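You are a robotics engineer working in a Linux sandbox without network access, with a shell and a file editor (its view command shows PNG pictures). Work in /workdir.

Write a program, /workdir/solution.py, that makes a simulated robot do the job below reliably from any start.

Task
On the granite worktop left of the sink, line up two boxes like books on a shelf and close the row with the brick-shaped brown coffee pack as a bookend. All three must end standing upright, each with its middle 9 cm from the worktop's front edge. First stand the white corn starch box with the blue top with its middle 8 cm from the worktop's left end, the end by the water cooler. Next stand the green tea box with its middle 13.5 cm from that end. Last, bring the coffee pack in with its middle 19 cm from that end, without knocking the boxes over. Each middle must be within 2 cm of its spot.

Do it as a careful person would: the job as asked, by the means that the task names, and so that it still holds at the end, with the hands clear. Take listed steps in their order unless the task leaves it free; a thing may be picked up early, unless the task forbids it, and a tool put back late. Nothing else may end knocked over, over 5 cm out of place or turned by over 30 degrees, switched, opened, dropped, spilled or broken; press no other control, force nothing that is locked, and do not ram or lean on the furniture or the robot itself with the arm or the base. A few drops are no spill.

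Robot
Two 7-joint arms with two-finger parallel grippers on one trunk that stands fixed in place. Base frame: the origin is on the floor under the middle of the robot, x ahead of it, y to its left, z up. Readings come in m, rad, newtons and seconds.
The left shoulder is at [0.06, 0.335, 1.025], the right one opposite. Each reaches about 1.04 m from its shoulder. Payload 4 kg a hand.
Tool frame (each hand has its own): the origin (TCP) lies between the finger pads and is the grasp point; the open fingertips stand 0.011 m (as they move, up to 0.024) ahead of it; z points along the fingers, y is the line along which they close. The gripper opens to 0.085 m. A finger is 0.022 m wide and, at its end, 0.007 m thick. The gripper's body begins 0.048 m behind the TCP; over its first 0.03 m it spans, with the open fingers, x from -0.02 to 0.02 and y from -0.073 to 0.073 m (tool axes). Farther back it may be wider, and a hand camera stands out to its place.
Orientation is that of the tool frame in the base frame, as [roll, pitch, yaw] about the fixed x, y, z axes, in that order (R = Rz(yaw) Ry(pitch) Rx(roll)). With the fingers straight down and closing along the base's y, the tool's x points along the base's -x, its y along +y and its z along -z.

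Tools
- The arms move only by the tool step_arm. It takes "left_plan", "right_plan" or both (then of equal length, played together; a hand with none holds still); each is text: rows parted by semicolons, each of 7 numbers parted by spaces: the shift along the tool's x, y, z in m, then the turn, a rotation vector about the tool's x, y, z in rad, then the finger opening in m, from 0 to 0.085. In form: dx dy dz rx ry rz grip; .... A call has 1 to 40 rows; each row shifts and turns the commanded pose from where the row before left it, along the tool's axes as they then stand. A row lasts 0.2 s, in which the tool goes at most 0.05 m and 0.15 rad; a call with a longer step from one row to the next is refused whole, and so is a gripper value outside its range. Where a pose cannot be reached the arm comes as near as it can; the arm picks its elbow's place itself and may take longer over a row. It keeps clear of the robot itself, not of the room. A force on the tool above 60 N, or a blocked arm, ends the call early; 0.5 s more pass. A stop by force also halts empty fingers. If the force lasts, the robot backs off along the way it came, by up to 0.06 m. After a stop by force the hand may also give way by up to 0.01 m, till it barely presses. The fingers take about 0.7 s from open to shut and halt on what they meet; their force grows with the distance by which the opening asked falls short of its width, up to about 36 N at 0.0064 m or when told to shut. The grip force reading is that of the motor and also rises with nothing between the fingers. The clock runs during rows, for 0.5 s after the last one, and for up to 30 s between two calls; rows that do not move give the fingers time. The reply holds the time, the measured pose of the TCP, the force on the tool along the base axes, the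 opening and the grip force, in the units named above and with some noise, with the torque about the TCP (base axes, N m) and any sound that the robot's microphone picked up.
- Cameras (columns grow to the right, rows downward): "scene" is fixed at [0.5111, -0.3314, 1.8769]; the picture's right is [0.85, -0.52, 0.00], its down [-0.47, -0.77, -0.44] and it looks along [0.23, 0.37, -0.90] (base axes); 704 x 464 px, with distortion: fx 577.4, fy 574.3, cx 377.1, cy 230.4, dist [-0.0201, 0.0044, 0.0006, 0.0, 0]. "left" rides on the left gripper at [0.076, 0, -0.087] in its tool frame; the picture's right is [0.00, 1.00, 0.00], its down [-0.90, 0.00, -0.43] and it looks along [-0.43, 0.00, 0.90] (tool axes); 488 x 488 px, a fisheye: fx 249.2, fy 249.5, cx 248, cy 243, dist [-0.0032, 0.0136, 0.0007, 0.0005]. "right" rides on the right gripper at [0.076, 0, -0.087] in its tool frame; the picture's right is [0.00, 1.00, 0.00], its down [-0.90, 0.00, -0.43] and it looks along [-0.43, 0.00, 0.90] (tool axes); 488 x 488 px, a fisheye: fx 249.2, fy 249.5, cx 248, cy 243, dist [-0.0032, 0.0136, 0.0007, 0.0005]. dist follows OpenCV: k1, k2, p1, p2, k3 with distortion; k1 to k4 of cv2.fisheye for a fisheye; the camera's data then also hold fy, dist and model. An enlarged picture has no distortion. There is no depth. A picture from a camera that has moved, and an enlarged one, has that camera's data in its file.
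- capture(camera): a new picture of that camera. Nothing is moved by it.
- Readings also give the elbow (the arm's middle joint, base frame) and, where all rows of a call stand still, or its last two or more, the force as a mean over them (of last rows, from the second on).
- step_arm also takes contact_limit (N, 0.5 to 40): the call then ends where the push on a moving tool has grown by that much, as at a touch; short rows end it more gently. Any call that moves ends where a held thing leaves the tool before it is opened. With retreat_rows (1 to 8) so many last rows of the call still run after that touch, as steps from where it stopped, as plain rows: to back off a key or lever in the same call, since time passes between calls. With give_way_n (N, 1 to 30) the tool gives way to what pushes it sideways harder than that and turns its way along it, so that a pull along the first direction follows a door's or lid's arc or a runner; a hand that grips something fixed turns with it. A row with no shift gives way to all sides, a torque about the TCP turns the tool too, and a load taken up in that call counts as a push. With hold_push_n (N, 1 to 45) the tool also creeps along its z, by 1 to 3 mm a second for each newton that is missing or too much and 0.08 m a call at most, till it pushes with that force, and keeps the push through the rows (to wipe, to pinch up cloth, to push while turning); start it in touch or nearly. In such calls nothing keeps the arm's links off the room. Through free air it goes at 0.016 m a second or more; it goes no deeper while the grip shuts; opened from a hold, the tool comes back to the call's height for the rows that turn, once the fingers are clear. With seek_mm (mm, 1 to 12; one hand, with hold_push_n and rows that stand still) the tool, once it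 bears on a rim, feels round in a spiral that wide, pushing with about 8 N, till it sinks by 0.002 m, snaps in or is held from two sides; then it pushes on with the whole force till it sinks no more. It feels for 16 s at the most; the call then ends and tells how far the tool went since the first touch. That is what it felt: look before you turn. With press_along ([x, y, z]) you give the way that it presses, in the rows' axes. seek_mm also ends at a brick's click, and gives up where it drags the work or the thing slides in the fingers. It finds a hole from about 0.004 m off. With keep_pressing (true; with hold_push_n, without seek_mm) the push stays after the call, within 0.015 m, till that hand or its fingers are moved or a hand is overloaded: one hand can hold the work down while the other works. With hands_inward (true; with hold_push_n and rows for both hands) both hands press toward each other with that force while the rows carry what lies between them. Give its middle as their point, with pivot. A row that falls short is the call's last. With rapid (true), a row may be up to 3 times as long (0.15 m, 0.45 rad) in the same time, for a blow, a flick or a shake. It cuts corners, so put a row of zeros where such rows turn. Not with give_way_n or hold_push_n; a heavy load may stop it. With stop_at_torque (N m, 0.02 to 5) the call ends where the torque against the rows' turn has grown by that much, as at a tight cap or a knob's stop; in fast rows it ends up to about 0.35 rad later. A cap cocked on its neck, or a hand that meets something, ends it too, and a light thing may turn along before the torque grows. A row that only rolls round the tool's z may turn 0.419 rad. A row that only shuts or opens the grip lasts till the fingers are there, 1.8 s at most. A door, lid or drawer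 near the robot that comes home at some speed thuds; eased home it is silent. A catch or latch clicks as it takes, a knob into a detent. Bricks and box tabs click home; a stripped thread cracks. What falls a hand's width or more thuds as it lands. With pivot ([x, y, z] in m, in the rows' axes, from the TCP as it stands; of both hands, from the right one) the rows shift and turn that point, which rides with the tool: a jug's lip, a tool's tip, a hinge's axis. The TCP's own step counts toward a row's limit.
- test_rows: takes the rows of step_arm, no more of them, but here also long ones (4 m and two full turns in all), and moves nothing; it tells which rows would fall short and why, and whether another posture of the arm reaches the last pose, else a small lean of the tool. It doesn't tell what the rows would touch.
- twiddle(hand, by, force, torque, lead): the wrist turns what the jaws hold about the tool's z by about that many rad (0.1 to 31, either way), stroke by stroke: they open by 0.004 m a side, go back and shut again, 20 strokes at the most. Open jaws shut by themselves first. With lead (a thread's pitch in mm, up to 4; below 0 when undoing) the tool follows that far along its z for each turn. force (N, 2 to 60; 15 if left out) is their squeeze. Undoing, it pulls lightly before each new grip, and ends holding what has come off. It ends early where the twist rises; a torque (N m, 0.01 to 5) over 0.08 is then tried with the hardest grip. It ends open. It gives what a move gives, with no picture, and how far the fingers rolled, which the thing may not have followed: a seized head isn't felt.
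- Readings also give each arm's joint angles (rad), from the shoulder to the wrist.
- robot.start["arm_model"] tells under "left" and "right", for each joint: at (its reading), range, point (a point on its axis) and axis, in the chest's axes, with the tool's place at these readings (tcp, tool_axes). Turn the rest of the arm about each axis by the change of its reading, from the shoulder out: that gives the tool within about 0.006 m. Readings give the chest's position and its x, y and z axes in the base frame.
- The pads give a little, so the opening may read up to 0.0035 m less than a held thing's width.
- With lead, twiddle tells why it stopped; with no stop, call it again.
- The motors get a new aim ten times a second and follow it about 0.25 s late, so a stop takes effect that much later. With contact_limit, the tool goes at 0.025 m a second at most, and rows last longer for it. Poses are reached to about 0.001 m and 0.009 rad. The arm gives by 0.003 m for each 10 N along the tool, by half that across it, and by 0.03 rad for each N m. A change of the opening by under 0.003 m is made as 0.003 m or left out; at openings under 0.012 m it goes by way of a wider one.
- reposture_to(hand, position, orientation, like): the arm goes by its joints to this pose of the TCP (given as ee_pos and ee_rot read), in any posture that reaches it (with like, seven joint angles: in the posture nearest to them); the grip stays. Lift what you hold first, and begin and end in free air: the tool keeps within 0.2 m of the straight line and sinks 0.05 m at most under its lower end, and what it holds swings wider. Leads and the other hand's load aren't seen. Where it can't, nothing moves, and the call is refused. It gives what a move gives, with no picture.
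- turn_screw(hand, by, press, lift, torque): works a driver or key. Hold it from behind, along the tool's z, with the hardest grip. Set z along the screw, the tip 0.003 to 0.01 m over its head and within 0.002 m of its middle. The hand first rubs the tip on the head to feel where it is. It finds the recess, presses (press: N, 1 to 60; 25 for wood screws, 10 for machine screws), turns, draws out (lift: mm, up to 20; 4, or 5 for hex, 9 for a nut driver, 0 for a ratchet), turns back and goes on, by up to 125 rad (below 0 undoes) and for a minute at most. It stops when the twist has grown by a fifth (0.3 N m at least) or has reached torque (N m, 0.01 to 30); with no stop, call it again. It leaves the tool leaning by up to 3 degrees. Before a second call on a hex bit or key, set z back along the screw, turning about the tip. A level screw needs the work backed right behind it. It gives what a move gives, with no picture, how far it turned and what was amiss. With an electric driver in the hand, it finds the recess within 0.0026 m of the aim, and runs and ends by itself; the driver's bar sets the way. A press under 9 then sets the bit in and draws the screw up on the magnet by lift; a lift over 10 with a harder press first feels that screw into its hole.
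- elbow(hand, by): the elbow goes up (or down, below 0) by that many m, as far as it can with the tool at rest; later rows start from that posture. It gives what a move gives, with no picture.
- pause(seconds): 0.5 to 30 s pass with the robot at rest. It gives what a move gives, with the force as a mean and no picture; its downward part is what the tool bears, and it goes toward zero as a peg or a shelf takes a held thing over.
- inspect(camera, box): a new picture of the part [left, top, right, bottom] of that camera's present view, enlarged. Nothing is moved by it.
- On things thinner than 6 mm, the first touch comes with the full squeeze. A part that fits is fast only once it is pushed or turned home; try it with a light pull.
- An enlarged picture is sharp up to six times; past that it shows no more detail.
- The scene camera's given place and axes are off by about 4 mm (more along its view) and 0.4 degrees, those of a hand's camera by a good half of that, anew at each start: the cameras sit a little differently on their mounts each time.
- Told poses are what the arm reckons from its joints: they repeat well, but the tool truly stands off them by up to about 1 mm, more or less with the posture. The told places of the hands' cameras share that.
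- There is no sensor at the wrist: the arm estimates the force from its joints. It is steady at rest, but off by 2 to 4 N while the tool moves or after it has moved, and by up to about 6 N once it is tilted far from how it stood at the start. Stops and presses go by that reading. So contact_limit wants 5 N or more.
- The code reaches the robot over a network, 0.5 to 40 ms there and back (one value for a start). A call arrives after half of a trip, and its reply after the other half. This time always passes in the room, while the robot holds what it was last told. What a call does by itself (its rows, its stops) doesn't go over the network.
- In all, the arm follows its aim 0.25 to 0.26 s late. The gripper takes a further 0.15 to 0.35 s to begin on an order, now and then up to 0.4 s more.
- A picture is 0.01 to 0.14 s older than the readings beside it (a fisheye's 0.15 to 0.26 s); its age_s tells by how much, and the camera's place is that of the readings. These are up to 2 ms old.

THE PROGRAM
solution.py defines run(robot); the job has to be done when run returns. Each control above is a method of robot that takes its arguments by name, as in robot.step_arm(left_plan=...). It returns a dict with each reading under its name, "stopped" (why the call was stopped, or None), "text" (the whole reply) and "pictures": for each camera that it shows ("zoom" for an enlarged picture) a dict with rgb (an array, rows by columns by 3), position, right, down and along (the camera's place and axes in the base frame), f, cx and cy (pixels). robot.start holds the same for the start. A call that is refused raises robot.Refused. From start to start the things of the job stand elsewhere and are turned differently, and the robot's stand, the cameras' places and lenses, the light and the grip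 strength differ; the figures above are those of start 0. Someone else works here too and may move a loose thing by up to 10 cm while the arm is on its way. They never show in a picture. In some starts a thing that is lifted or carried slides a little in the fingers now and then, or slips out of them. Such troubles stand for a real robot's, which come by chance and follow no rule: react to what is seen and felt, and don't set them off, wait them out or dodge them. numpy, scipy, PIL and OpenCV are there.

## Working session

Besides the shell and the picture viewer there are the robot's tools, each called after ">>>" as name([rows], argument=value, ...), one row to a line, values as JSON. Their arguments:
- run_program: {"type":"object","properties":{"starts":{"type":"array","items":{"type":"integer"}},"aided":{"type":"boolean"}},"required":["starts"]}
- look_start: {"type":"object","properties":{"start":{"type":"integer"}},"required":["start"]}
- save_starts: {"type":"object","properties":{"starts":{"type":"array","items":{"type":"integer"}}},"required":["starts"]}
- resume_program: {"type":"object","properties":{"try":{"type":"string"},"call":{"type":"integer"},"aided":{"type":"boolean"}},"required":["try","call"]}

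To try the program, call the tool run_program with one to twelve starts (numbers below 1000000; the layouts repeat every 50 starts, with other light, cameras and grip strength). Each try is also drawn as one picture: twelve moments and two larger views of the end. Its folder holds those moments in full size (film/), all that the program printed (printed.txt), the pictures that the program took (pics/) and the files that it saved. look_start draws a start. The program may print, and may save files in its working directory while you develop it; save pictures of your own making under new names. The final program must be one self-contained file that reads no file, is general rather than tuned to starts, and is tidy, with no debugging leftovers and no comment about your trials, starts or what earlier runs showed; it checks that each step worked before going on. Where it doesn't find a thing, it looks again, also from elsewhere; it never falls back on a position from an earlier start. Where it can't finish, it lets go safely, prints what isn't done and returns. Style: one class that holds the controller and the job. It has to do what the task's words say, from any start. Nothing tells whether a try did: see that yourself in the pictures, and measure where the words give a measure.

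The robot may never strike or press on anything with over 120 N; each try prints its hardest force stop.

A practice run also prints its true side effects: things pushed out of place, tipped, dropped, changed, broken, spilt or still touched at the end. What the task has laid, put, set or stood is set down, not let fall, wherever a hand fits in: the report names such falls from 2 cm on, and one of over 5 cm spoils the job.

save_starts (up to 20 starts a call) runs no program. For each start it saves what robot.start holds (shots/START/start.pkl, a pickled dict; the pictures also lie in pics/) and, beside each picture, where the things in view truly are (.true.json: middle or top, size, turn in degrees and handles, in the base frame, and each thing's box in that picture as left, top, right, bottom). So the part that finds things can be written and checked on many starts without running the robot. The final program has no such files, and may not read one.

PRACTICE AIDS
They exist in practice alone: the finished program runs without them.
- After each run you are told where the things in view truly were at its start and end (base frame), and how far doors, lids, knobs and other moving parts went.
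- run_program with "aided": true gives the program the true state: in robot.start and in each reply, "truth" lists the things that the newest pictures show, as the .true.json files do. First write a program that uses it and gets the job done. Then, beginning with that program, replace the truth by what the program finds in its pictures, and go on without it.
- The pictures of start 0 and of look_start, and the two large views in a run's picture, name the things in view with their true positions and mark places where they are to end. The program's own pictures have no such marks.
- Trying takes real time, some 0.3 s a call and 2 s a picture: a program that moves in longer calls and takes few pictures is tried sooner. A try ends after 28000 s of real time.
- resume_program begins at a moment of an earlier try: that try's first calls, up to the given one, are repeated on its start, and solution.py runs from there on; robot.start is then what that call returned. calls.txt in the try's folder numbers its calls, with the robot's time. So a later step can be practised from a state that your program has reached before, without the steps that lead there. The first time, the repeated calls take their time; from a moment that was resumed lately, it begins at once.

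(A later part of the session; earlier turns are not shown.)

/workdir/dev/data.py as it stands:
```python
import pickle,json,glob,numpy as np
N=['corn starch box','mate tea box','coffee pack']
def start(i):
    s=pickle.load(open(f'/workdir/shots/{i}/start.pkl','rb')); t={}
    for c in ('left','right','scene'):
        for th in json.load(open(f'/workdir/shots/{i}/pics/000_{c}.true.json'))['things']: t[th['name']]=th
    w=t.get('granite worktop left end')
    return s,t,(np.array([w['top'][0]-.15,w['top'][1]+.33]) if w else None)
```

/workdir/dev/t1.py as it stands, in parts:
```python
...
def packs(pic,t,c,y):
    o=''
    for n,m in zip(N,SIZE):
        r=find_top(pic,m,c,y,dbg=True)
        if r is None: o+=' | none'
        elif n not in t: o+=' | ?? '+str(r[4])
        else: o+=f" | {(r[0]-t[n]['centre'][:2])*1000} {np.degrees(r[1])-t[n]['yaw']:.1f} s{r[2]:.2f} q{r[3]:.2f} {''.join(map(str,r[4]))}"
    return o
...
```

```bash
cd /workdir; cat solution.py; ls runs/004_start0 runs/004_start0/*; cat runs/004_start0/calls.txt | head -80
```

```text
import numpy as np, pickle, time
from scipy.spatial.transform import Rotation as Rot
class B:
    def __init__(s, robot):
        s.r=robot; s.st=dict(robot.start); s.grip={'left':.085,'right':.085}; s.n=0
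    def upd(s, rep):
        s.st.update({k:v for k,v in rep.items() if k!='pictures'}); return rep
    def pose(s,h):
        return np.array(s.st[h+'_ee_pos']), Rot.from_euler('xyz',s.st[h+'_ee_rot']).as_matrix()
    def rows(s,p0,R0,way,grip,step=.04,turn=.14):
        out=[]
        for p1,R1 in way:
            rv=Rot.from_matrix(R0.T@R1).as_rotvec(); d=np.asarray(p1)-p0
            n=max(1,int(np.ceil(max(np.linalg.norm(d)/step,np.linalg.norm(rv)/turn))))
            for i in range(n):
                R=R0@Rot.from_rotvec(rv*i/n).as_matrix()
                out.append([*(R.T@d/n),*(rv/n),grip])
            p0,R0=np.asarray(p1),R1
        return out
    def txt(s,rows): return '; '.join(' '.join('%.5f'%v for v in r) for r in rows)
    def move(s,h,way,grip=None,step=.04,turn=.14,**kw):
        if grip is not None: s.grip[h]=grip
        rows=s.rows(*s.pose(h),way,s.grip[h],step,turn)
        for i in range(0,len(rows),40):
            rep=s.upd(s.r.step_arm(**{h+'_plan':s.txt(rows[i:i+40])},**kw))
            if rep['stopped']: print('STOP',rep['stopped']); break
        p,R=s.pose(h)
        print(h,'t=%.1f'%s.st['time'],'err',np.round(p-way[-1][0],4),np.round(Rot.from_matrix(R@way[-1][1].T).as_rotvec(),3),s.st[h+'_joint angles'],s.st[h+'_force'],s.st[h+'_grip_width'],s.st[h+'_grasp_force'])
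        return rep
    def jaws(s,h,w):
        s.grip[h]=w
        return s.upd(s.r.step_arm(**{h+'_plan':s.txt([[0]*6+[w]])}))
    def flip(s,h):
        sg=-1 if h=='left' else 1
        s.upd(s.r.step_arm(**{h+'_plan':s.txt([[0,0,0,0,0,sg*np.pi/8,.085]]*8)}))
    def keep(s,name,rep):
        pickle.dump(rep,open(name+'.pkl','wb'))
def tool(pitch,yaw=0.):
    t=np.radians(pitch)
    R=np.array([[np.cos(t),0,np.sin(t)],[0,-1,0],[np.sin(t),0,-np.cos(t)]])
    return Rot.from_euler('z',yaw).as_matrix()@R
def proj(pic,P):
    d=np.asarray(P)-pic['position']; return pic['cx']+pic['f']*(d@pic['right'])/(d@pic['along']), pic['cy']+pic['f']*(d@pic['down'])/(d@pic['along'])
N=['corn starch box','mate tea box','coffee pack']
def run(robot):
    b=B(robot); T={}
    for t in robot.start['truth']: T[t['name']]=t
    w=T['granite worktop left end']['top']; F,L=w[0]-.15,w[1]+.33
    for h,sg in (('left',1),('right',-1)):
        rep=b.upd(robot.reposture_to(hand=h,position=[.6,sg*.36,1.13],orientation=list(Rot.from_matrix(tool(25)).as_euler('xyz')),like=[0,.27,0,1.37,0,1.05,0]))
        print(rep['time'],rep[h+'_joint angles'],rep[h+'_ee_pos'],rep['stopped'])
    h='left'
    R=tool(90)@Rot.from_euler('z',np.pi/2).as_matrix()
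    b.move(h,[(np.array([F-.02,.17,1.05]),tool(90)),(np.array([F-.02,.17,1.0]),R)],grip=.055)
    for d in (.004,.012,.02,.025,.03,.035,.04,.05):
        x=F+d-.0203
        b.move(h,[(np.array([x,.17,.967]),R)],step=.02)
        b.move(h,[(np.array([x,.17,.93]),R)],step=.001,contact_limit=6)
        print('DEPTH',d,'thick',round(b.pose(h)[0][2]-.9-b.st['left_grip_width']/2,4),b.st['left_force'],b.st['left_grip_width'])
        b.move(h,[(np.array([x,.17,.967]),R)],step=.02)
    b.move(h,[(np.array([F-.02,.17,1.1]),tool(60))],grip=.085)
    for n,h,pitch,dz,dx in ((N[0],'left',60,-.025,.016),(N[1],'right',60,-.025,.016),(N[2],'right',45,-.022,.018)):
        R=tool(pitch); sz=T[n]['size']; top=.9+sz[2]; c=T[n]['centre']; g=np.array([c[0]-sz[0]/2+dx,c[1],top+dz])
        b.move(h,[(np.r_[g[:2],1.1],R)],grip=sz[1]+.015)
        b.move(h,[(g,R)],step=.008)
        for sq in (.0,.003,.006,.009,.05):
            rep=b.jaws(h,max(0,sz[1]-sq)); print('SQ',n,sq,rep[h+'_grip_width'],rep[h+'_grasp_force'],rep['time'])
        b.move(h,[(g+[0,0,.012],R)],step=.004); print(robot.capture(camera=h)['truth'])
        b.move(h,[(g,R)],step=.002)
        b.jaws(h,sz[1]+.01)
        b.move(h,[(np.r_[g[:2],1.1],R)],step=.01)
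        if h=='left': b.move(h,[(np.array([.6,.36,1.13]),tool(25))])
runs/004_start0/calls.txt
runs/004_start0/film.png
runs/004_start0/log.pkl
runs/004_start0/printed.txt
runs/004_start0/solution.py

runs/004_start0:
calls.txt
film
film.png
log.pkl
pics
printed.txt
solution.py

runs/004_start0/film:
00_0s.png
01_11s.png
02_16s.png
03_30s.png
04_43s.png
05_52s.png
06_65s.png
07_70s.png
08_84s.png
09_97s.png
10_106s.png
11_106s.png

runs/004_start0/pics:
000_left.json
000_left.png
000_right.json
000_right.png
000_scene.json
000_scene.png
008_left.json
008_left.png
011_left.json
011_left.png
013_left.json
013_left.png
016_left.json
016_left.png
019_left.json
019_left.png
023_left.json
023_left.png
027_left.json
027_left.png
031_left.json
031_left.png
035_right.json
035_right.png
037_right.json
037_right.png
040_right.json
040_right.png
043_right.json
043_right.png
047_right.json
047_right.png
051_right.json
051_right.png
056_right.json
056_right.png
058_right.json
058_right.png
061_right.json
061_right.png
063_right.json
063_right.png
067_right.json
067_right.png
071_right.json
071_right.png
073_right.json
073_right.png
077_right.json
077_right.png
081_right.json
081_right.png
084_scene.json
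084_scene.png
1 3.7 s step_arm
2 5.5 s step_arm
3 9.1 s step_arm
4 11.2 s step_arm
5 13.6 s step_arm
6 13.7 s capture
7 16.3 s step_arm
8 16.4 s capture
9 18.3 s step_arm
10 18.3 s capture
11 21.6 s step_arm
12 21.7 s capture
13 23.7 s step_arm
14 25.0 s step_arm
15 25.1 s capture
16 26.1 s pause
17 30.2 s step_arm
18 30.2 s capture
19 32.4 s step_arm
20 35.7 s step_arm
21 35.7 s capture
22 36.9 s step_arm
23 39.1 s step_arm
24 40.5 s step_arm
25 40.6 s capture
26 43.0 s step_arm
27 46.5 s step_arm
28 46.5 s capture
29 47.9 s step_arm
30 47.9 s capture
31 52.4 s step_arm
32 52.5 s capture
33 53.6 s step_arm
34 54.7 s step_arm
35 54.8 s capture
36 55.8 s pause
37 59.9 s step_arm
38 59.9 s capture
39 62.1 s step_arm
40 65.4 s step_arm
41 65.4 s capture
42 66.4 s step_arm
43 69.1 s step_arm
44 70.5 s step_arm
45 70.5 s capture
46 74.3 s step_arm
47 74.4 s capture
48 78.4 s step_arm
49 78.4 s capture
50 81.5 s step_arm
51 81.6 s capture
52 82.7 s step_arm
53 83.8 s step_arm
54 83.9 s capture
55 84.9 s pause
56 91.6 s step_arm
57 91.6 s capture
58 94.7 s step_arm
59 94.8 s capture
60 95.7 s step_arm
61 97.4 s step_arm
62 97.4 s capture
63 98.6 s step_arm
64 100.3 s step_arm
65 102.4 s step_arm
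66 102.5 s capture
67 106.2 s step_arm
68 106.2 s capture
```

View /workdir/runs/004_start0/film.png

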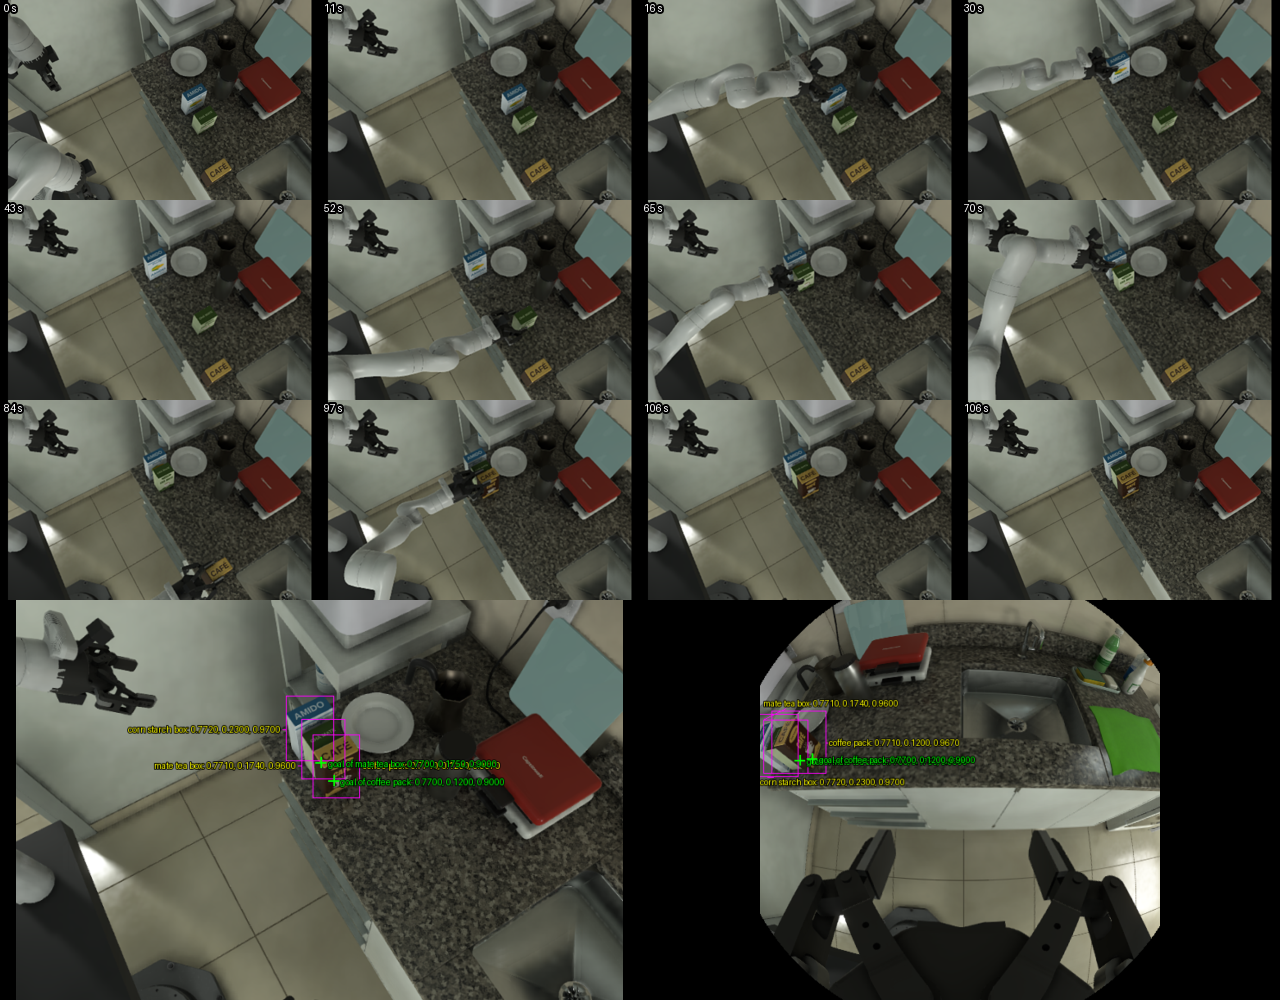

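```bash
cd /workdir; cat runs/004_start0/solution.py | sed -n 40,140p; cat > dev/lay.py <<'E'
import sys; sys.path.insert(0,'/workdir/dev')
from data import *
for i in range(30):
    s,t,c=start(i)
    print(i,c.round(2),*[ '(%.3f %.3f)'%(t[n]['centre'][0]-c[0],c[1]-t[n]['centre'][1]) for n in N], [t[n].get('turn') for n in N][:0], np.round(s['left_ee_pos'],2), np.round(s['right_ee_pos'],2))
print(t)
E
python dev/lay.py
```

```text
    R=np.array([[np.cos(t),0,np.sin(t)],[0,-1,0],[np.sin(t),0,-np.cos(t)]])
    return Rot.from_euler('z',yaw).as_matrix()@R
def proj(pic,P):
    d=np.asarray(P)-pic['position']; return pic['cx']+pic['f']*(d@pic['right'])/(d@pic['along']), pic['cy']+pic['f']*(d@pic['down'])/(d@pic['along'])
N=['corn starch box','mate tea box','coffee pack']
def run(robot):
    b=B(robot); T={}; log=[]
    def note(rep):
        for t in rep.get('truth',[]): T[t['name']]=t
    def look(h,tag):
        rep=robot.capture(camera=h); note(rep); rep['tag']=tag; log.append(rep)
        print('   look',tag,[(t['name'][:6],t['centre'],t['yaw'],t['tilt']) for t in rep['truth'] if t['name'] in N or 'saucer' in t['name'] or t['name']=='steel flask'])
    note(robot.start)
    w=T['granite worktop left end']['top']; F,L=w[0]-.15,w[1]+.33
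    home={'left':np.array([.5,.33,1.2]),'right':np.array([.5,-.33,1.2])}
    for h in home:
        b.flip(h); b.move(h,[(home[h],tool(45))])
    b.move('left',[(np.array([F-.01,L-.06,1.12]),tool(25))]); look('left','corner')
    for n,h,pitch,v,dz,dx in ((N[0],'left',60,.08,-.018,.012),(N[1],'right',70,.152,-.022,.004),(N[2],'right',90,.184,-.001,.018)):
        R=tool(pitch); sz=T[n]['size']; top=.9+sz[2]
        def G():
            c=T[n]['centre']; return np.array([c[0]-sz[0]/2+dx,c[1],top+dz])
        b.move(h,[(np.r_[G()[:2]-[.03,0],1.17],tool(50))],grip=.085); look(h,'far '+n)
        b.move(h,[(np.r_[G()[:2],1.09],R)],grip=sz[1]+.02); look(h,'near '+n)
        g=G()
        b.move(h,[(np.r_[g[:2],1.07],R),(g,R)],step=.005,contact_limit=6); look(h,'open '+n)
        rep=b.jaws(h,sz[1]-.002); print('grip',rep[h+'_grip_width'],rep[h+'_grasp_force'],rep[h+'_force'])
        up=np.array([0,0,.012])
        b.move(h,[(g+up,R)],step=.004); look(h,'lifted '+n)
        print(b.upd(robot.pause(seconds=.5))[h+'_force'])
        x=F+.09-sz[0]/2+dx
        q=np.array([x,L-v,g[2]])
        b.move(h,[(np.array([x,g[1],g[2]])+up,R),(q+up-[0,.03,0],R)],step=.015); look(h,'carried '+n)
        if n==N[2]:
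            up=np.array([0,0,.004])
            b.move(h,[(q+up-[0,.03,0],R),(q+up,R)],step=.003); look(h,'pushed')
            q[1]=L-.19
        b.move(h,[(q+up,R)],step=.004)
        b.move(h,[(q-[0,0,.002],R)],step=.001,contact_limit=6); look(h,'down '+n)
        rep=b.jaws(h,sz[1]+.005); print('open',rep[h+'_grip_width'],rep[h+'_grasp_force'],rep[h+'_force'])
        p=b.pose(h)[0]
        b.move(h,[(np.r_[p[:2],1.08],R)],step=.008); 
        b.move(h,[(np.r_[p[:2]-[.03,0],1.17],tool(50))],grip=.085); look(h,'after '+n)
        if n!=N[1]: b.move(h,[(home[h],tool(45))])
    look('scene','end')
    b.keep('log',log)
0 [0.68 0.31] (0.138 0.309) (0.126 0.404) (0.044 0.593) [] [0.4  0.23 1.18] [ 0.35 -0.13  1.16]
1 [0.68 0.26] (0.107 0.253) (0.188 0.359) (0.136 0.493) [] [0.34 0.16 1.17] [ 0.43 -0.15  1.13]
2 [0.68 0.21] (0.057 0.340) (0.192 0.408) (0.157 0.485) [] [0.35 0.15 1.18] [ 0.34 -0.17  1.22]
3 [0.63 0.26] (0.141 0.260) (0.125 0.378) (0.128 0.545) [] [0.35 0.14 1.2 ] [ 0.43 -0.16  1.14]
4 [0.63 0.26] (0.156 0.272) (0.214 0.397) (0.219 0.578) [] [0.42 0.2  1.14] [ 0.35 -0.14  1.19]
5 [0.68 0.31] (0.119 0.282) (0.119 0.382) (0.232 0.489) [] [0.33 0.18 1.19] [ 0.36 -0.11  1.19]
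6 [0.73 0.31] (0.048 0.244) (0.048 0.383) (0.147 0.444) [] [0.42 0.19 1.14] [ 0.36 -0.1   1.17]
7 [0.68 0.21] (0.045 0.320) (0.047 0.414) (0.200 0.459) [] [0.43 0.17 1.13] [ 0.33 -0.18  1.19]
8 [0.68 0.26] (0.032 0.347) (0.115 0.409) (0.053 0.577) [] [0.44 0.13 1.13] [ 0.43 -0.17  1.14]
9 [0.73 0.21] (0.098 0.315) (0.182 0.442) (0.045 0.529) [] [0.36 0.12 1.15] [ 0.42 -0.18  1.1 ]
10 [0.63 0.26] (0.221 0.241) (0.134 0.384) (0.232 0.515) [] [0.35 0.15 1.19] [ 0.43 -0.15  1.12]
11 [0.68 0.26] (0.121 0.262) (0.094 0.405) (0.028 0.544) [] [0.42 0.19 1.1 ] [ 0.42 -0.19  1.16]
12 [0.63 0.31] (0.053 0.297) (0.201 0.439) (0.192 0.557) [] [0.43 0.17 1.12] [ 0.44 -0.15  1.1 ]
13 [0.68 0.26] (0.066 0.287) (0.048 0.428) (0.234 0.489) [] [0.34 0.17 1.2 ] [ 0.43 -0.17  1.1 ]
14 [0.63 0.26] (0.058 0.304) (0.180 0.407) (0.099 0.531) [] [0.43 0.16 1.1 ] [ 0.43 -0.15  1.13]
15 [0.68 0.26] (0.128 0.339) (0.167 0.398) (0.179 0.464) [] [0.36 0.12 1.19] [ 0.43 -0.15  1.12]
16 [0.73 0.21] (0.062 0.303) (0.030 0.380) (0.134 0.561) [] [0.42 0.18 1.15] [ 0.42 -0.2   1.1 ]
17 [0.68 0.26] (0.160 0.305) (0.197 0.459) (0.032 0.580) [] [0.42 0.18 1.1 ] [ 0.41 -0.21  1.1 ]
18 [0.68 0.21] (0.170 0.246) (0.181 0.349) (0.160 0.477) [] [0.34 0.15 1.2 ] [ 0.34 -0.16  1.22]Traceback (most recent call last):
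  File "/workdir/dev/lay.py", line 5, in <module>
    print(i,c.round(2),*[ '(%.3f %.3f)'%(t[n]['centre'][0]-c[0],c[1]-t[n]['centre'][1]) for n in N], [t[n].get('turn') for n in N][:0], np.round(s['left_ee_pos'],2), np.round(s['right_ee_pos'],2))
            ^^^^^^^
AttributeError: 'NoneType' object has no attribute 'round'
```

```bash
cd /workdir; cat > dev/lay.py <<'E'
import sys; sys.path.insert(0,'/workdir/dev')
from data import *
for i in range(19,30):
    s,t,c=start(i)
    if c is None: print(i,'no corner', {k:v['centre'] for k,v in t.items() if 'centre' in v}); continue
    print(i,c.round(2),*[ '(%.3f %.3f)'%(t[n]['centre'][0]-c[0],c[1]-t[n]['centre'][1]) for n in N])
s,t,c=start(0)
for k,v in t.items(): print(k,v)
print(s.keys()); print(s['arm_model']); print({k:v for k,v in s['pictures']['left'].items() if k!='rgb'})
E
python dev/lay.py; cat runs/004_start1/printed.txt | cut -c1-260 | head -90
```

```text
19 no corner {'corn starch box': [0.833, -0.041, 0.97], 'mate tea box': [0.845, -0.134, 0.96], 'coffee pack': [0.857, -0.241, 0.967]}
20 [0.73 0.26] (0.132 0.273) (0.178 0.380) (0.235 0.572)
21 [0.63 0.26] (0.046 0.265) (0.034 0.388) (0.111 0.563)
22 [0.68 0.21] (0.028 0.253) (0.034 0.341) (0.058 0.452)
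23 [0.68 0.26] (0.058 0.288) (0.135 0.395) (0.122 0.544)
24 [0.68 0.21] (0.220 0.241) (0.093 0.408) (0.159 0.480)
25 [0.73 0.26] (0.187 0.276) (0.125 0.400) (0.242 0.417)
26 [0.63 0.31] (0.080 0.226) (0.024 0.390) (0.145 0.498)
27 [0.68 0.26] (0.048 0.231) (0.153 0.354) (0.113 0.453)
28 [0.68 0.31] (0.143 0.273) (0.051 0.366) (0.188 0.522)
29 [0.63 0.21] (0.104 0.299) (0.069 0.362) (0.114 0.477)
corn starch box {'name': 'corn starch box', 'centre': [0.818, 0.001, 0.97], 'size': [0.09, 0.04, 0.14], 'yaw': 0.0, 'tilt': 0, 'foot_top_z': [0.9, 1.04], 'box': [401, 192, 462, 267]}
granite worktop left end {'name': 'granite worktop left end', 'top': [0.83, -0.02, 0.9], 'size': [0.52, 0.24], 'yaw': -90.0}
mate tea box {'name': 'mate tea box', 'centre': [0.806, -0.094, 0.96], 'size': [0.075, 0.05, 0.12], 'yaw': 0.0, 'tilt': 0, 'foot_top_z': [0.9, 1.02], 'box': [426, 244, 486, 313]}
coffee pack {'name': 'coffee pack', 'centre': [0.724, -0.283, 0.967], 'size': [0.085, 0.048, 0.135], 'yaw': 0.0, 'tilt': 0, 'foot_top_z': [0.9, 1.035], 'box': [446, 367, 519, 434]}
dict_keys(['stopped', 'text', 'time', 'left_ee_pos', 'left_ee_rot', 'left_force', 'left_torque', 'left_grip_width', 'left_grasp_force', 'left_joint angles', 'left_elbow', 'right_ee_pos', 'right_ee_rot', 'right_force', 'right_torque', 'right_grip_width', 'right_grasp_force', 'right_joint angles', 'right_elbow', 'chest position', 'chest axes', 'pictures', 'arm_model'])
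{'left': {'at': [0.0733, 0.10542, -0.23998, 1.31179, 0.02513, 1.72718, 2.83407], 'range': [[-3.05433, 3.05433], [-2.19911, 2.19911], [-3.05433, 3.05433], [0.03491, 2.53073], [-3.05433, 3.05433], [-2.04204, 2.04204], [-3.05433, 3.05433]], 'point': [[0.06, 0.33, -0.1284], [0.0604, 0.3354, 0.0], [0.0829, 0.3401, 0.2092], [0.1031, 0.3324, 0.4186], [0.2973, 0.2639, 0.4512], [0.397, 0.232, 0.4678], [0.3969, 0.2318, 0.3003]], 'axis': [[0.0, 0.0, -1.0], [0.0733, 0.9973, 0.0], [0.1049, -0.0077, 0.9944], [0.3069, 0.9514, -0.025], [0.9413, -0.2995, 0.156], [0.3032, 0.9529, -0.0002], [0.0002, -0.0002, -1.0]], 'slides': [False, False, False, False, False, False, False], 'tcp': [0.397, 0.2318, 0.1583], 'tool_axes': [[-1.0, 0.0006, -0.0002], [0.0006, 1.0, -0.0002], [0.0002, -0.0002, -1.0]]}, 'right': {'at': [0.54978, 0.10943, -0.06161, 1.38021, 0.00663, 1.65195, 2.52985], 'range': [[-3.05433, 3.05433], [-2.19911, 2.19911], [-3.05433, 3.05433], [0.03491, 2.53073], [-3.05433, 3.05433], [-2.04204, 2.04204], [-3.05433, 3.05433]], 'point': [[0.06, -0.33, -0.1284], [0.0628, -0.3346, 0.0], [0.0857, -0.328, 0.2091], [0.1017, -0.3108, 0.4183], [0.2682, -0.1865, 0.4353], [0.3546, -0.1258, 0.4439], [0.3546, -0.1257, 0.2764]], 'axis': [[0.0, 0.0, 1.0], [-0.5225, 0.8527, 0.0], [-0.0931, -0.057, -0.994], [-0.5736, 0.8191, 0.0067], [-0.8167, -0.5713, -0.0813], [-0.5732, 0.8194, 0.0001], [-0.0001, -0.0002, 1.0]], 'slides': [False, False, False, False, False, False, False], 'tcp': [0.3546, -0.1256, 0.1344], 'tool_axes': [[-1.0, 0.0013, -0.0001], [0.0013, 1.0, 0.0002], [0.0001, 0.0002, -1.0]]}}
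{'position': array([0.3199, 0.2318, 1.2696]), 'right': array([ 8.0e-04,  1.0e+00, -1.6e-03]), 'down': array([0.9026, 0.    , 0.4304]), 'along': array([ 0.4304, -0.0018, -0.9026]), 'f': 249.2, 'cx': 248.0, 'cy': 243.0, 'fy': 249.5, 'dist': array([-0.0032,  0.0136,  0.0007,  0.0005]), 'model': 'fisheye', 'age_s': 0.253}
left t=5.7 err [ 0.0002  0.0003 -0.0002] [0.    0.005 0.   ] [0.339, -0.236, 0.251, 1.847, 0.159, 0.749, -0.143] [1.0, 0.5, -2.1] 0.085 0.1
right t=11.2 err [ 0.0004 -0.0004  0.002 ] [-0.004 -0.002  0.006] [1.367, -0.478, 0.791, 1.859, 0.84, 1.004, -0.745] [1.8, 2.4, -2.1] 0.085 0.1
left t=12.9 err [ 0.     -0.0011  0.0022] [ 0.003 -0.007 -0.   ] [0.375, 0.443, 0.187, 1.141, 0.021, 1.131, -0.229] [-1.2, 0.7, 0.7] 0.085 0.2
   look corner [('corn s', [0.787, 0.007, 0.97], 0.0, 0), ('mate t', [0.868, -0.099, 0.96], 0.0, 0), ('coffee', [0.816, -0.233, 0.967], 0.0, 0), ('white ', [0.93, 0.15, 0.91], -90.0, 0), ('steel ', [0.965, -0.06, 0.984], -90.0, 0)]
left t=14.7 err [ 0.0003  0.001  -0.0009] [-0.     0.004  0.002] [0.824, 0.562, 0.353, 1.068, 0.36, 0.819, -0.744] [2.5, 0.4, 0.1] 0.085 0.2
   look far corn starch box [('corn s', [0.787, 0.007, 0.97], 0.0, 0), ('mate t', [0.868, -0.099, 0.96], 0.0, 0), ('coffee', [0.816, -0.233, 0.967], 0.0, 0), ('steel ', [0.965, -0.06, 0.984], -90.0, 0), ('white ', [0.93, 0.15, 0.91], -90.0, 0)]
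left t=16.1 err [-0.0001 -0.0007  0.0003] [-0.008  0.    -0.002] [1.009, 0.675, 0.653, 1.368, 0.52, 0.346, -1.079] [2.1, -1.1, -0.6] 0.0605 0.0
   look near corn starch box [('corn s', [0.787, 0.007, 0.97], 0.0, 0), ('mate t', [0.868, -0.099, 0.96], 0.0, 0), ('coffee', [0.816, -0.233, 0.967], 0.0, 0), ('steel ', [0.965, -0.06, 0.984], -90.0, 0), ('white ', [0.93, 0.15, 0.91], -90.0, 0)]
left t=19.6 err [ 0.0004  0.0008 -0.0009] [ 0.001 -0.004 -0.001] [1.079, 0.799, 0.785, 1.47, 0.515, 0.178, -1.197] [0.7, 0.0, -0.8] 0.0605 0.0
   look open corn starch box [('corn s', [0.787, 0.007, 0.97], 0.0, 0), ('mate t', [0.868, -0.099, 0.96], 0.0, 0), ('coffee', [0.816, -0.233, 0.967], 0.0, 0), ('steel ', [0.965, -0.06, 0.984], -90.0, 0), ('white ', [0.93, 0.15, 0.91], -90.0, 0)]
grip 0.0398 10.9 [0.0, 0.0, -0.4]
left t=22.6 err [ 0.     -0.0003  0.0001] [ 0.003  0.002 -0.   ] [1.063, 0.771, 0.752, 1.447, 0.517, 0.218, -1.168] [1.3, 0.0, -2.0] 0.0398 11.5
   look lifted corn starch box [('corn s', [0.787, 0.006, 0.983], 0.0, 0), ('mate t', [0.868, -0.099, 0.96], 0.0, 0), ('coffee', [0.816, -0.233, 0.967], 0.0, 0), ('steel ', [0.965, -0.06, 0.984], -90.0, 0), ('white ', [0.93, 0.15, 0.91], -90.0, 0)]
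[1.3, 0.0, -2.0]
left t=26.6 err [-0.0007  0.0002  0.0005] [0.002 0.003 0.003] [0.976, 0.627, 0.862, 1.777, 0.581, -0.098, -1.082] [1.8, -0.7, -1.6] 0.0398 11.0
   look carried corn starch box [('corn s', [0.769, 0.15, 0.983], 0.0, 0), ('mate t', [0.868, -0.099, 0.96], 0.0, 0), ('coffee', [0.816, -0.233, 0.967], 0.0, 0), ('white ', [0.93, 0.15, 0.91], -90.0, 0), ('steel ', [0.965, -0.06, 0.984], -90.0, 0)]
left t=28.9 err [ 0.0006 -0.0001 -0.0004] [-0.     0.    -0.003] [0.915, 0.604, 0.853, 1.817, 0.6, -0.162, -1.054] [1.8, -0.3, -3.3] 0.0398 11.4
left t=32.3 err [ 0.0007 -0.0003  0.0011] [ 0.002 -0.002 -0.001] [0.939, 0.648, 0.902, 1.834, 0.616, -0.213, -1.103] [0.8, -0.4, 0.7] 0.0398 10.9
   look down corn starch box [('corn s', [0.77, 0.179, 0.97], 0.0, 0), ('mate t', [0.868, -0.099, 0.96], 0.0, 0), ('coffee', [0.816, -0.233, 0.967], 0.0, 0), ('white ', [0.93, 0.15, 0.91], -90.0, 0), ('steel ', [0.965, -0.06, 0.984], -90.0, 0)]
open 0.0452 0.1 [1.9, 1.1, -1.2]
left t=36.3 err [-0.0001 -0.0002 -0.0001] [ 0.002 -0.002 -0.001] [0.85, 0.49, 0.728, 1.749, 0.702, -0.01, -1.065] [1.1, 1.1, -0.9] 0.0452 0.1
left t=37.7 err [ 0.0006  0.0003 -0.0001] [-0.001  0.004  0.004] [0.436, 0.309, 0.126, 1.44, 0.394, 0.595, -0.574] [-0.5, -0.2, -1.2] 0.085 0.1
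   look after corn starch box [('corn s', [0.77, 0.179, 0.97], 0.0, 0), ('mate t', [0.868, -0.099, 0.96], 0.0, 0), ('coffee', [0.816, -0.233, 0.967], 0.0, 0), ('white ', [0.93, 0.15, 0.91], -90.0, 0), ('steel ', [0.965, -0.06, 0.984], -90.0, 0)]
left t=40.5 err [0.0008 0.0009 0.0002] [-0.005 -0.004 -0.002] [0.284, -0.236, 0.218, 1.852, 0.122, 0.733, -0.108] [1.8, -0.3, -0.9] 0.085 0.1
right t=44.3 err [0.     0.0004 0.0001] [ 0.006  0.002 -0.002] [3.061, -0.904, 1.738, 0.979, 1.613, 1.265, -0.949] [2.2, 1.9, -0.9] 0.085 0.1
   look far mate tea box [('corn s', [0.77, 0.179, 0.97], 0.0, 0), ('mate t', [0.868, -0.099, 0.96], 0.0, 0), ('coffee', [0.816, -0.233, 0.967], 0.0, 0), ('steel ', [0.965, -0.06, 0.984], -90.0, 0), ('white ', [0.93, 0.15, 0.91], -90.0, 0)]
right t=45.8 err [ 0.0004 -0.0004  0.0001] [-0.004 -0.003  0.006] [2.972, -0.99, 1.93, 1.445, 2.231, 1.047, -1.634] [0.4, 2.2, -0.9] 0.0706 0.1
   look near mate tea box [('corn s', [0.77, 0.179, 0.97], 0.0, 0), ('mate t', [0.868, -0.099, 0.96], 0.0, 0), ('coffee', [0.816, -0.233, 0.967], 0.0, 0), ('steel ', [0.965, -0.06, 0.984], -90.0, 0), ('white ', [0.93, 0.15, 0.91], -90.0, 0)]
right t=50.3 err [-0.0009 -0.0001  0.    ] [-0.002  0.005 -0.007] [2.99, -1.126, 1.995, 1.527, 2.416, 1.107, -1.806] [1.0, 2.6, 0.9] 0.0698 0.0
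   look open mate tea box [('corn s', [0.77, 0.179, 0.97], 0.0, 0), ('mate t', [0.868, -0.099, 0.96], 0.0, 0), ('coffee', [0.816, -0.233, 0.967], 0.0, 0), ('steel ', [0.965, -0.06, 0.984], -90.0, 0), ('white ', [0.93, 0.15, 0.91], -90.0, 0)]
grip 0.048 0.0 [1.1, 2.6, 0.2]
STOP stopped in row 1 (right hand): the held thing left the tool; the commanded pose is now the measured one
right t=53.2 err [-0.0003 -0.0003 -0.0084] [-0.001  0.004 -0.004] [2.988, -1.121, 1.991, 1.524, 2.41, 1.105, -1.801] [1.3, 2.7, -1.1] 0.048 0.1
   look lifted mate tea box [('corn s', [0.77, 0.179, 0.97], 0.0, 0), ('mate t', [0.868, -0.099, 0.96], 0.0, 0), ('coffee', [0.816, -0.233, 0.967], 0.0, 0), ('steel ', [0.965, -0.06, 0.984], -90.0, 0), ('white ', [0.93, 0.15, 0.91], -90.0, 0)]
[1.4, 2.7, -1.3]
right t=57.3 err [ 0.0003 -0.1154  0.    ] [ 0.001  0.004 -0.002] [3.061, -1.33, 1.6, 1.723, 2.552, 1.606, -1.653] [0.7, 2.7, -1.0] 0.048 0.0
   look carried mate tea box [('corn s', [0.77, 0.179, 0.97], 0.0, 0), ('mate t', [0.867, -0.099, 0.96], 2.0, 0), ('coffee', [0.816, -0.233, 0.967], 0.0, 0), ('steel ', [0.965, -0.06, 0.984], -90.0, 0), ('white ', [0.93, 0.15, 0.91], -90.0, 0)]
right t=58.1 err [ 1.000e-04 -1.452e-01  4.000e-04] [0.001 0.002 0.   ] [3.061, -1.314, 1.62, 1.724, 2.541, 1.593, -1.67] [1.0, 2.9, -1.3] 0.048 0.1
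right t=81.0 err [ 0.0071 -0.1413  0.0067] [ 0.047  0.029 -0.005] [3.061, -1.3, 1.646, 1.695, 2.505, 1.538, -1.721] [1.6, 2.7, -1.0] 0.048 0.1
   look down mate tea box [('corn s', [0.77, 0.179, 0.97], 0.0, 0), ('mate t', [0.867, -0.099, 0.96], 2.0, 0), ('coffee', [0.816, -0.233, 0.967], 0.0, 0), ('steel ', [0.965, -0.06, 0.984], -90.0, 0), ('white ', [0.93, 0.15, 0.91], -90.0, 0)]
open 0.0554 0.1 [1.6, 2.7, -1.0]
right t=84.3 err [ 0.0001 -0.0026 -0.0232] [ 0.013  0.008 -0.005] [3.06, -1.189, 1.634, 1.655, 2.412, 1.513, -1.658] [2.0, 2.0, -2.4] 0.0554 0.1
right t=85.6 err [ 0.0141 -0.0021 -0.0546] [ 0.006 -0.164  0.   ] [3.061, -0.958, 1.653, 1.475, 1.983, 1.382, -1.48] [1.4, 1.8, -3.1] 0.085 0.0
   look after mate tea box [('corn s', [0.77, 0.179, 0.97], 0.0, 0), ('mate t', [0.867, -0.099, 0.96], 2.0, 0), ('coffee', [0.816, -0.233, 0.967], 0.0, 0), ('steel ', [0.965, -0.06, 0.984], -90.0, 0), ('white ', [0.93, 0.15, 0.91], -90.0, 0)]
right t=87.4 err [-0.0001 -0.0006 -0.0002] [0.006 0.002 0.003] [2.625, -0.932, 1.405, 1.34, 1.665, 1.312, -0.958] [1.0, 2.5, -1.1] 0.085 0.1
   look far coffee pack [('corn s', [0.77, 0.179, 0.97], 0.0, 0), ('mate t', [0.867, -0.099, 0.96], 2.0, 0), ('coffee', [0.816, -0.233, 0.967], 0.0, 0), ('steel ', [0.965, -0.06, 0.984], -90.0, 0)]
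right t=89.3 err [ 0.0002  0.001  -0.0009] [-0.     0.002 -0.001] [2.618, -1.115, 1.888, 1.92, 2.92, 1.274, -2.018] [1.0, 3.5, -0.4] 0.0679 0.1
   look near coffee pack [('corn s', [0.77, 0.179, 0.97], 0.0, 0), ('mate t', [0.867, -0.099, 0.96], 2.0, 0), ('coffee', [0.816, -0.233, 0.967], 0.0, 0), ('steel ', [0.965, -0.06, 0.984], -90.0, 0), ('white ', [0.93, 0.15, 0.91], -90.0, 0)]
right t=92.3 err [-0.0001  0.     -0.    ] [-0.004 -0.003 -0.002] [2.642, -1.23, 1.963, 1.937, 3.054, 1.353, -2.053] [0.6, 4.8, 1.3] 0.0679 0.2
   look open coffee pack [('corn s', [0.77, 0.179, 0.97], 0.0, 0), ('mate t', [0.867, -0.099, 0.96], 2.0, 0), ('coffee', [0.816, -0.233, 0.967], 0.0, 0), ('steel ', [0.965, -0.06, 0.984], -90.0, 0), ('white ', [0.93, 0.15, 0.91], -90.0, 0)]
grip 0.0476 11.8 [0.8, 5.0, -0.1]
right t=96.1 err [ 0.0008  0.0001 -0.0002] [ 0.002 -0.001 -0.001] [2.635, -1.211, 1.939, 1.936, 3.026, 1.337, -2.044] [0.7, 5.1, -2.9] 0.0476 11.9
   look lifted coffee pack [('corn s', [0.77, 0.179, 0.97], 0.0, 0), ('mate t', [0.867, -0.099, 0.96], 2.0, 0), ('coffee', [0.815, -0.233, 0.973], 0.0, 2), ('steel ', [0.965, -0.06, 0.984], -90.0, 0), ('white ', [0.93, 0.15, 0.91], -90.0, 0)]
[0.8, 5.1, -2.9]
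STOP stopped in row 6 (right hand): the held thing left the tool; the commanded pose is now the measured one
right t=98.8 err [-0.0006 -0.263   0.0007] [-0.001 -0.002  0.002] [2.663, -1.185, 1.936, 2.077, 2.997, 1.489, -2.061] [0.5, 3.7, -1.3] 0.046 0.1
   look carried coffee pack [('corn s', [0.77, 0.179, 0.97], 0.0, 0), ('mate t', [0.867, -0.099, 0.96], 2.0, 0), ('coffee', [0.786, -0.232, 0.967], -1.0, 0), ('steel ', [0.965, -0.06, 0.984], -90.0, 0), ('white ', [0.93, 0.15, 0.91], -90.0, 0)]
right t=113.1 err [-1.000e-04 -1.139e-01  2.600e-03] [-0.001 -0.     0.009] [3.063, -1.471, 1.674, 1.792, 3.051, 1.695, -1.691] [0.7, 4.1, -2.8] 0.046 0.1
   look pushed [('corn s', [0.77, 0.179, 0.97], 0.0, 0), ('mate t', [0.867, -0.099, 0.96], 2.0, 0), ('coffee', [0.786, -0.232, 0.967], -1.0, 0), ('steel ', [0.965, -0.06, 0.984], -90.0, 0), ('white ', [0.93, 0.15, 0.91], -90.0, 0)]
right t=114.1 err [-0.0003 -0.1058  0.0025] [-0.    -0.     0.018] [3.061, -1.471, 1.674, 1.794, 3.053, 1.686, -1.691] [1.3, 3.8, -2.2] 0.046 0.0
right t=118.7 err [ 0.001  -0.0998  0.0079] [-0.    -0.     0.034] [3.063, -1.473, 1.676, 1.787, 3.058, 1.665, -1.693] [0.7, 4.2, -1.2] 0.046 0.0
   look down coffee pack [('corn s', [0.77, 0.179, 0.97], 0.0, 0), ('mate t', [0.867, -0.099, 0.96], 2.0, 0), ('coffee', [0.786, -0.232, 0.967], -1.0, 0), ('steel ', [0.965, -0.06, 0.984], -90.0, 0), ('white ', [0.93, 0.15, 0.91], -90.0, 0)]
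open 0.0526 0.1 [0.8, 4.1, -0.9]
right t=121.0 err [ 0.     -0.0019 -0.0275] [ 0.    -0.     0.032] [3.058, -1.489, 1.614, 1.789, 3.063, 1.669, -1.63] [1.8, 4.5, -2.2] 0.0526 0.1
right t=122.8 err [ 0.0083 -0.0014 -0.0346] [ 0.008 -0.204  0.013] [3.06, -0.981, 1.581, 1.482, 2.046, 1.433, -1.457] [2.2, 2.1, -0.6] 0.0846 0.0
   look after coffee pack [('corn s', [0.77, 0.179, 0.97], 0.0, 0), ('mate t', [0.867, -0.099, 0.96], 2.0, 0), ('coffee', [0.786, -0.232, 0.967], -1.0, 0), ('steel ', [0.965, -0.06, 0.984], -90.0, 0), ('white ', [0.93, 0.15, 0.91], -90.0, 0)]
right t=125.4 err [-0.0003  0.0001  0.0002] [ 0.    -0.006  0.   ] [2.073, -0.895, 0.686, 1.868, 1.346, 1.707, -1.134] [2.9, 1.7, -1.8] 0.0846 0.0
   look end [('corn s', [0.77, 0.179, 0.97], 0.0, 0), ('mate t', [0.867, -0.099, 0.96], 2.0, 0), ('coffee', [0.786, -0.232, 0.967], -1.0, 0)]
```

```bash
mkdir -p /workdir/dev && cd /workdir/dev && cat > clean.py <<'E'
"""Line up the corn starch box, the tea box and the coffee pack at the worktop's left end.

A "place" is (x, y, yaw) of an upright pack or of the worktop's front left corner, and a "pose" is
the TCP's position with the tool's axes, all in the base frame. Lengths are in m, forces in N.
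"""
from itertools import product
from types import SimpleNamespace

import cv2
import numpy as np
from scipy import ndimage, stats
from scipy.spatial.transform import Rotation

STARCH, TEA, COFFEE = ROW = ("corn starch box", "tea box", "coffee pack")
DEPTH = 0.09                                        # of the row, from the front edge
ALONG = {STARCH: 0.08, TEA: 0.135, COFFEE: 0.19}    # of each pack, from the left end
SIZE = {STARCH: (0.090, 0.040, 0.140), TEA: (0.075, 0.050, 0.120), COFFEE: (0.085, 0.048, 0.135)}
TINT = {STARCH: (-0.65, 0.44), TEA: (-0.31, -0.60), COFFEE: (0.19, -0.50)}  # top against granite
SQUEEZES = {STARCH: (0.003, 0.004, 0.005), TEA: (0.003, 0.004, 0.005), COFFEE: (0.008,)}

TOP = 0.90              # height of the worktop
TRAVEL = TOP + 0.22     # with the TCP this high, the whole hand passes over the packs
FINGER_GAP = 0.020      # room that a finger needs between two packs
OPEN = 0.085
TOUCH = 6.0             # push that ends a guarded move
HOLD = 6.0              # least grip force that counts as holding
SHOULDER = {"left": (0.06, 0.335, 1.025), "right": (0.06, -0.335, 1.025)}
WRIST_TO_TCP = 0.3095
REACH = 0.715           # from the shoulder to the wrist
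REST = {"left": (0.58, 0.39, 1.13), "right": (0.58, -0.39, 1.13)}
REST_JOINTS = (0, 0.27, 0, 1.37, 0, 1.05, 0)
PAD_OUTLINE = (((-0.007, 0.0425, 0.011), (0.007, 0.0425, 0.011)),
               ((0.0104, 0.0440, 0.0104), (0.0104, 0.0480, 0.0104)),
               ((0.011, 0.049, 0.002), (0.011, 0.049, 0.008)),
               ((-0.011, 0.0425, 0.002), (-0.011, 0.0425, 0.008)))


class BookRow:
    """Finds the worktop and the packs, plans one move at a time, makes it and checks it."""

    def __init__(self, robot):
        self.robot = robot
        self.reading = dict(robot.start)
        self.opening = {hand: OPEN for hand in REST}
        self.mount = {}         # correction of each hand camera's place, in tool axes
        self.corner = None
        self.places = {}        # of the packs, as a hand camera last saw them
        self.viewed = None      # (hand, pack) of the view that the hand still stands at
        self.barred = set()     # (hand, pitch) that the arm can't do for the present move
        self.grips = {name: self.list_grips(name) for name in ROW}

    # ---------------------------------------------------------------- the job

    def run(self):
        try:
            self.get_ready()
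            self.find_worktop()
            self.line_up()
        except (RuntimeError, self.robot.Refused) as trouble:
            print(f"Stopped: {trouble}")
            self.withdraw()
        undone = self.waiting()
        print(f"Not done: {', '.join(undone)}." if undone else "All three stand on their spots.")

    def line_up(self):
        for _ in range(40):
            self.locate_missing()
            waiting = self.waiting()
            if not waiting:
                if self.row_holds():
                    return
                continue
            move = self.next_move(waiting[0])
            if self.viewed == (move.hand, move.name):
                self.shift(move)
            self.view_pack(move.hand, move.name)
        raise RuntimeError("too many attempts")

    def waiting(self):
        return [name for name in ROW if not self.in_place(name)]

    def in_place(self, name):
        if name not in self.places:
            return False
        error = self.places[name] - self.spot(DEPTH, ALONG[name])
        slack = 0.014 if name == TEA else 0.010
        return np.hypot(*error[:2]) < slack and abs(error[2]) < np.radians(12)

    def goal(self, name):
        """Where to set a pack down. The tea box leaves room for a finger beside the starch box."""
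        along = ALONG[name]
        if name == TEA:
            beside = self.measure(self.places[STARCH])[1] + (SIZE[STARCH][1] + SIZE[TEA][1]) / 2
            along = np.clip(beside + FINGER_GAP, along, along + 0.012)
        return self.spot(DEPTH, along)

    def row_holds(self):
        """Check the finished row from close by, then once more with the hands at rest."""
        spot = self.spot(DEPTH, ALONG[TEA])
        seen = self.view(self.viewed[0] if self.viewed else "left", spot)
        self.places = {name: self.places[name] for name in seen}
        for hand in REST:
            self.rest(hand)
        self.forget_moved()
        return not self.waiting()

    def withdraw(self):
        """Set down whatever is held, let go and clear the worktop."""
        for hand in REST:
            try:
                if self.holds(hand):
                    self.lower(hand, TOP + 0.08)
                    self.set_jaws(hand, self.reading[f"{hand}_grip_width"] + 0.008)
                self.rest(hand)
            except (RuntimeError, self.robot.Refused) as trouble:
                print(f"The {hand} hand stays where it is: {trouble}")

    # ---------------------------------------------------------------- moving one pack

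    def shift(self, move):
        hand, name, grip = move.hand, move.name, move.grip
        if not self.in_reach(hand, move.poses):
            self.barred.add((hand, grip.pitch))
            self.rest(hand)
            return
        self.barred.clear()
        if self.close_in(move) and self.take(hand, name):
            self.carry(move)
        self.rise(hand)

    def close_in(self, move):
        """Lower the open fingers round the pack, as long as everything stands as planned for."""
        hand, name, grip = move.hand, move.name, move.grip
        planned = dict(self.places)
        position, axes = self.grip_pose(name, grip, planned[name])
        self.travel(hand, (np.r_[position[:2], TRAVEL], axes), move.pick_opening)
        above = np.r_[position[:2], TOP + SIZE[name][2] + 0.03]
        for target, step in ((above, 0.005), (position, 0.002)):
            if not self.move(hand, [(target, axes)], step, contact_limit=TOUCH):
                return False
            if not self.still_there(hand, name, planned):
                return False
        self.forget_moved()
        return len(self.places) == len(ROW)

    def still_there(self, hand, name, planned):
        picture = self.picture(hand)
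        seen = self.fit_top(picture, name, planned[name])
        if seen is None:
            return False
        error = np.abs((seen - planned[name])[:2] @ self.turn(seen[2]))
        return error[0] < 0.012 and error[1] < 0.006

    def take(self, hand, name):
        """Grip no harder than needed: the cartons crush well below the jaws' full force."""
        width = SIZE[name][1]
        for squeeze in SQUEEZES[name]:
            self.set_jaws(hand, width - squeeze)
            if self.holds(hand):
                return True
            self.set_jaws(hand, width + 0.005)
        return False

    def carry(self, move):
        """Take the held pack along its route, set it down and open the fingers."""
        hand, name, grip = move.hand, move.name, move.grip
        level = self.pose(hand)[0][2]
        way = [self.grip_pose(name, grip, place, move.lift) for place in move.route]
        arrived = self.move(hand, way[:1], 0.004) and self.holds(hand)
        arrived = arrived and self.move(hand, way[1:], 0.004 if move.closing else 0.010, turn=0.05)
        if self.holds(hand):
            self.lower(hand, level - 0.0015)
        self.set_jaws(hand, move.release_opening)
        position, axes = self.pose(hand)
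        yaw = np.arctan2(axes[0, 1], -axes[1, 1])
        middle = position[:2] + self.turn(yaw)[:, 0] * (SIZE[name][0] / 2 - grip.inset)
        self.places[name] = np.r_[middle, yaw]

    def lower(self, hand, level):
        """Go down gently to this height, or until a second touch confirms the first."""
        for _ in range(2):
            position, axes = self.pose(hand)
            if self.move(hand, [(np.r_[position[:2], level], axes)], 0.001, contact_limit=TOUCH):
                return
            if self.pose(hand)[0][2] < level + 0.004:
                return

    # ---------------------------------------------------------------- planning

    def next_move(self, name):
        """The move to the goal, or a move that first makes that one possible or much safer."""
        goal = self.goal(name)
        best = self.plan(name, goal, self.places, np.inf)
        limit = best.cost if best else np.inf
        if limit > 2.5:
            stations = np.r_[0.22, 0.23, np.arange(0.24, 0.59, 0.02)]
            for other, along in product(ROW[ROW.index(name):], stations):
                aside = self.spot(DEPTH, along)
                first = self.plan(other, aside, self.places, limit - 0.5)
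                if first is None:
                    continue
                second = self.plan(name, goal, {**self.places, other: aside}, limit - 0.5 - first.cost)
                if second:
                    best, limit = first, first.cost + second.cost + 0.5
        if best is None:
            raise RuntimeError(f"there is no safe way to move the {name}")
        return best

    def plan(self, name, goal, places, limit):
        """The least risky grip and route to the goal with a cost under the limit, or None."""
        best = None
        others = {other: place for other, place in places.items() if other != name}
        for way in self.list_routes(name, goal, places):
            for grip in self.grips[name]:
                cost = way.cost + grip.weakness * (1 + way.length / 0.1)
                if cost >= limit:
                    break
                move = self.rate(name, grip, way, others)
                if move and cost + move.cost < limit:
                    best, limit = move, cost + move.cost
                    best.cost = limit
        return best

    def list_routes(self, name, goal, places):
        """Routes just above the worktop along its front, and one high over the other packs.

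        The coffee pack's way into the row runs on until it has slid the tea box onto its spot.
        """
        start = places[name]
        closing = name == COFFEE and np.allclose(goal, self.goal(COFFEE))
        length, width, height = SIZE[name]
        body = np.array([[[-length / 2, -width / 2, 0], [length / 2, width / 2, height]]])
        low = 0.005 if closing else 0.012
        for lane, lift, cost in ((DEPTH, low, 0), (0.065, low, 0.3), (0.04, low, 0.6), (DEPTH, 0.16, 8)):
            route = [start, self.spot(lane, self.measure(start)[1]), self.spot(lane, self.measure(goal)[1]), goal]
            if closing:
                if (lane, lift) != (DEPTH, low):
                    return
                route[2] = self.spot(DEPTH, ALONG[TEA] + (SIZE[TEA][1] + width) / 2)
            steps = np.vstack([np.linspace(a, b, 2 + int(np.abs(b - a).max() / 0.015))
                               for a, b in zip(route, route[1:])])
            lifts = np.r_[0, np.full(len(steps) - 2, lift), 0]
            positions, axes = np.c_[steps[:, :2], TOP + lifts], self.spin(steps[:, 2])
            for other in ROW:
                if other != name and not (closing and other == TEA):
                    gaps = self.gaps(body, positions, axes, other, places[other])
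                    if gaps.min() < gaps[0] - 0.001:
                        cost += self.tightness(gaps.min())
            length_of_way = np.linalg.norm(np.diff(steps[:, :2], axis=0), axis=1).sum()
            yield SimpleNamespace(route=route, steps=steps, lifts=lifts, lift=lift, closing=closing,
                                  length=length_of_way, cost=cost)
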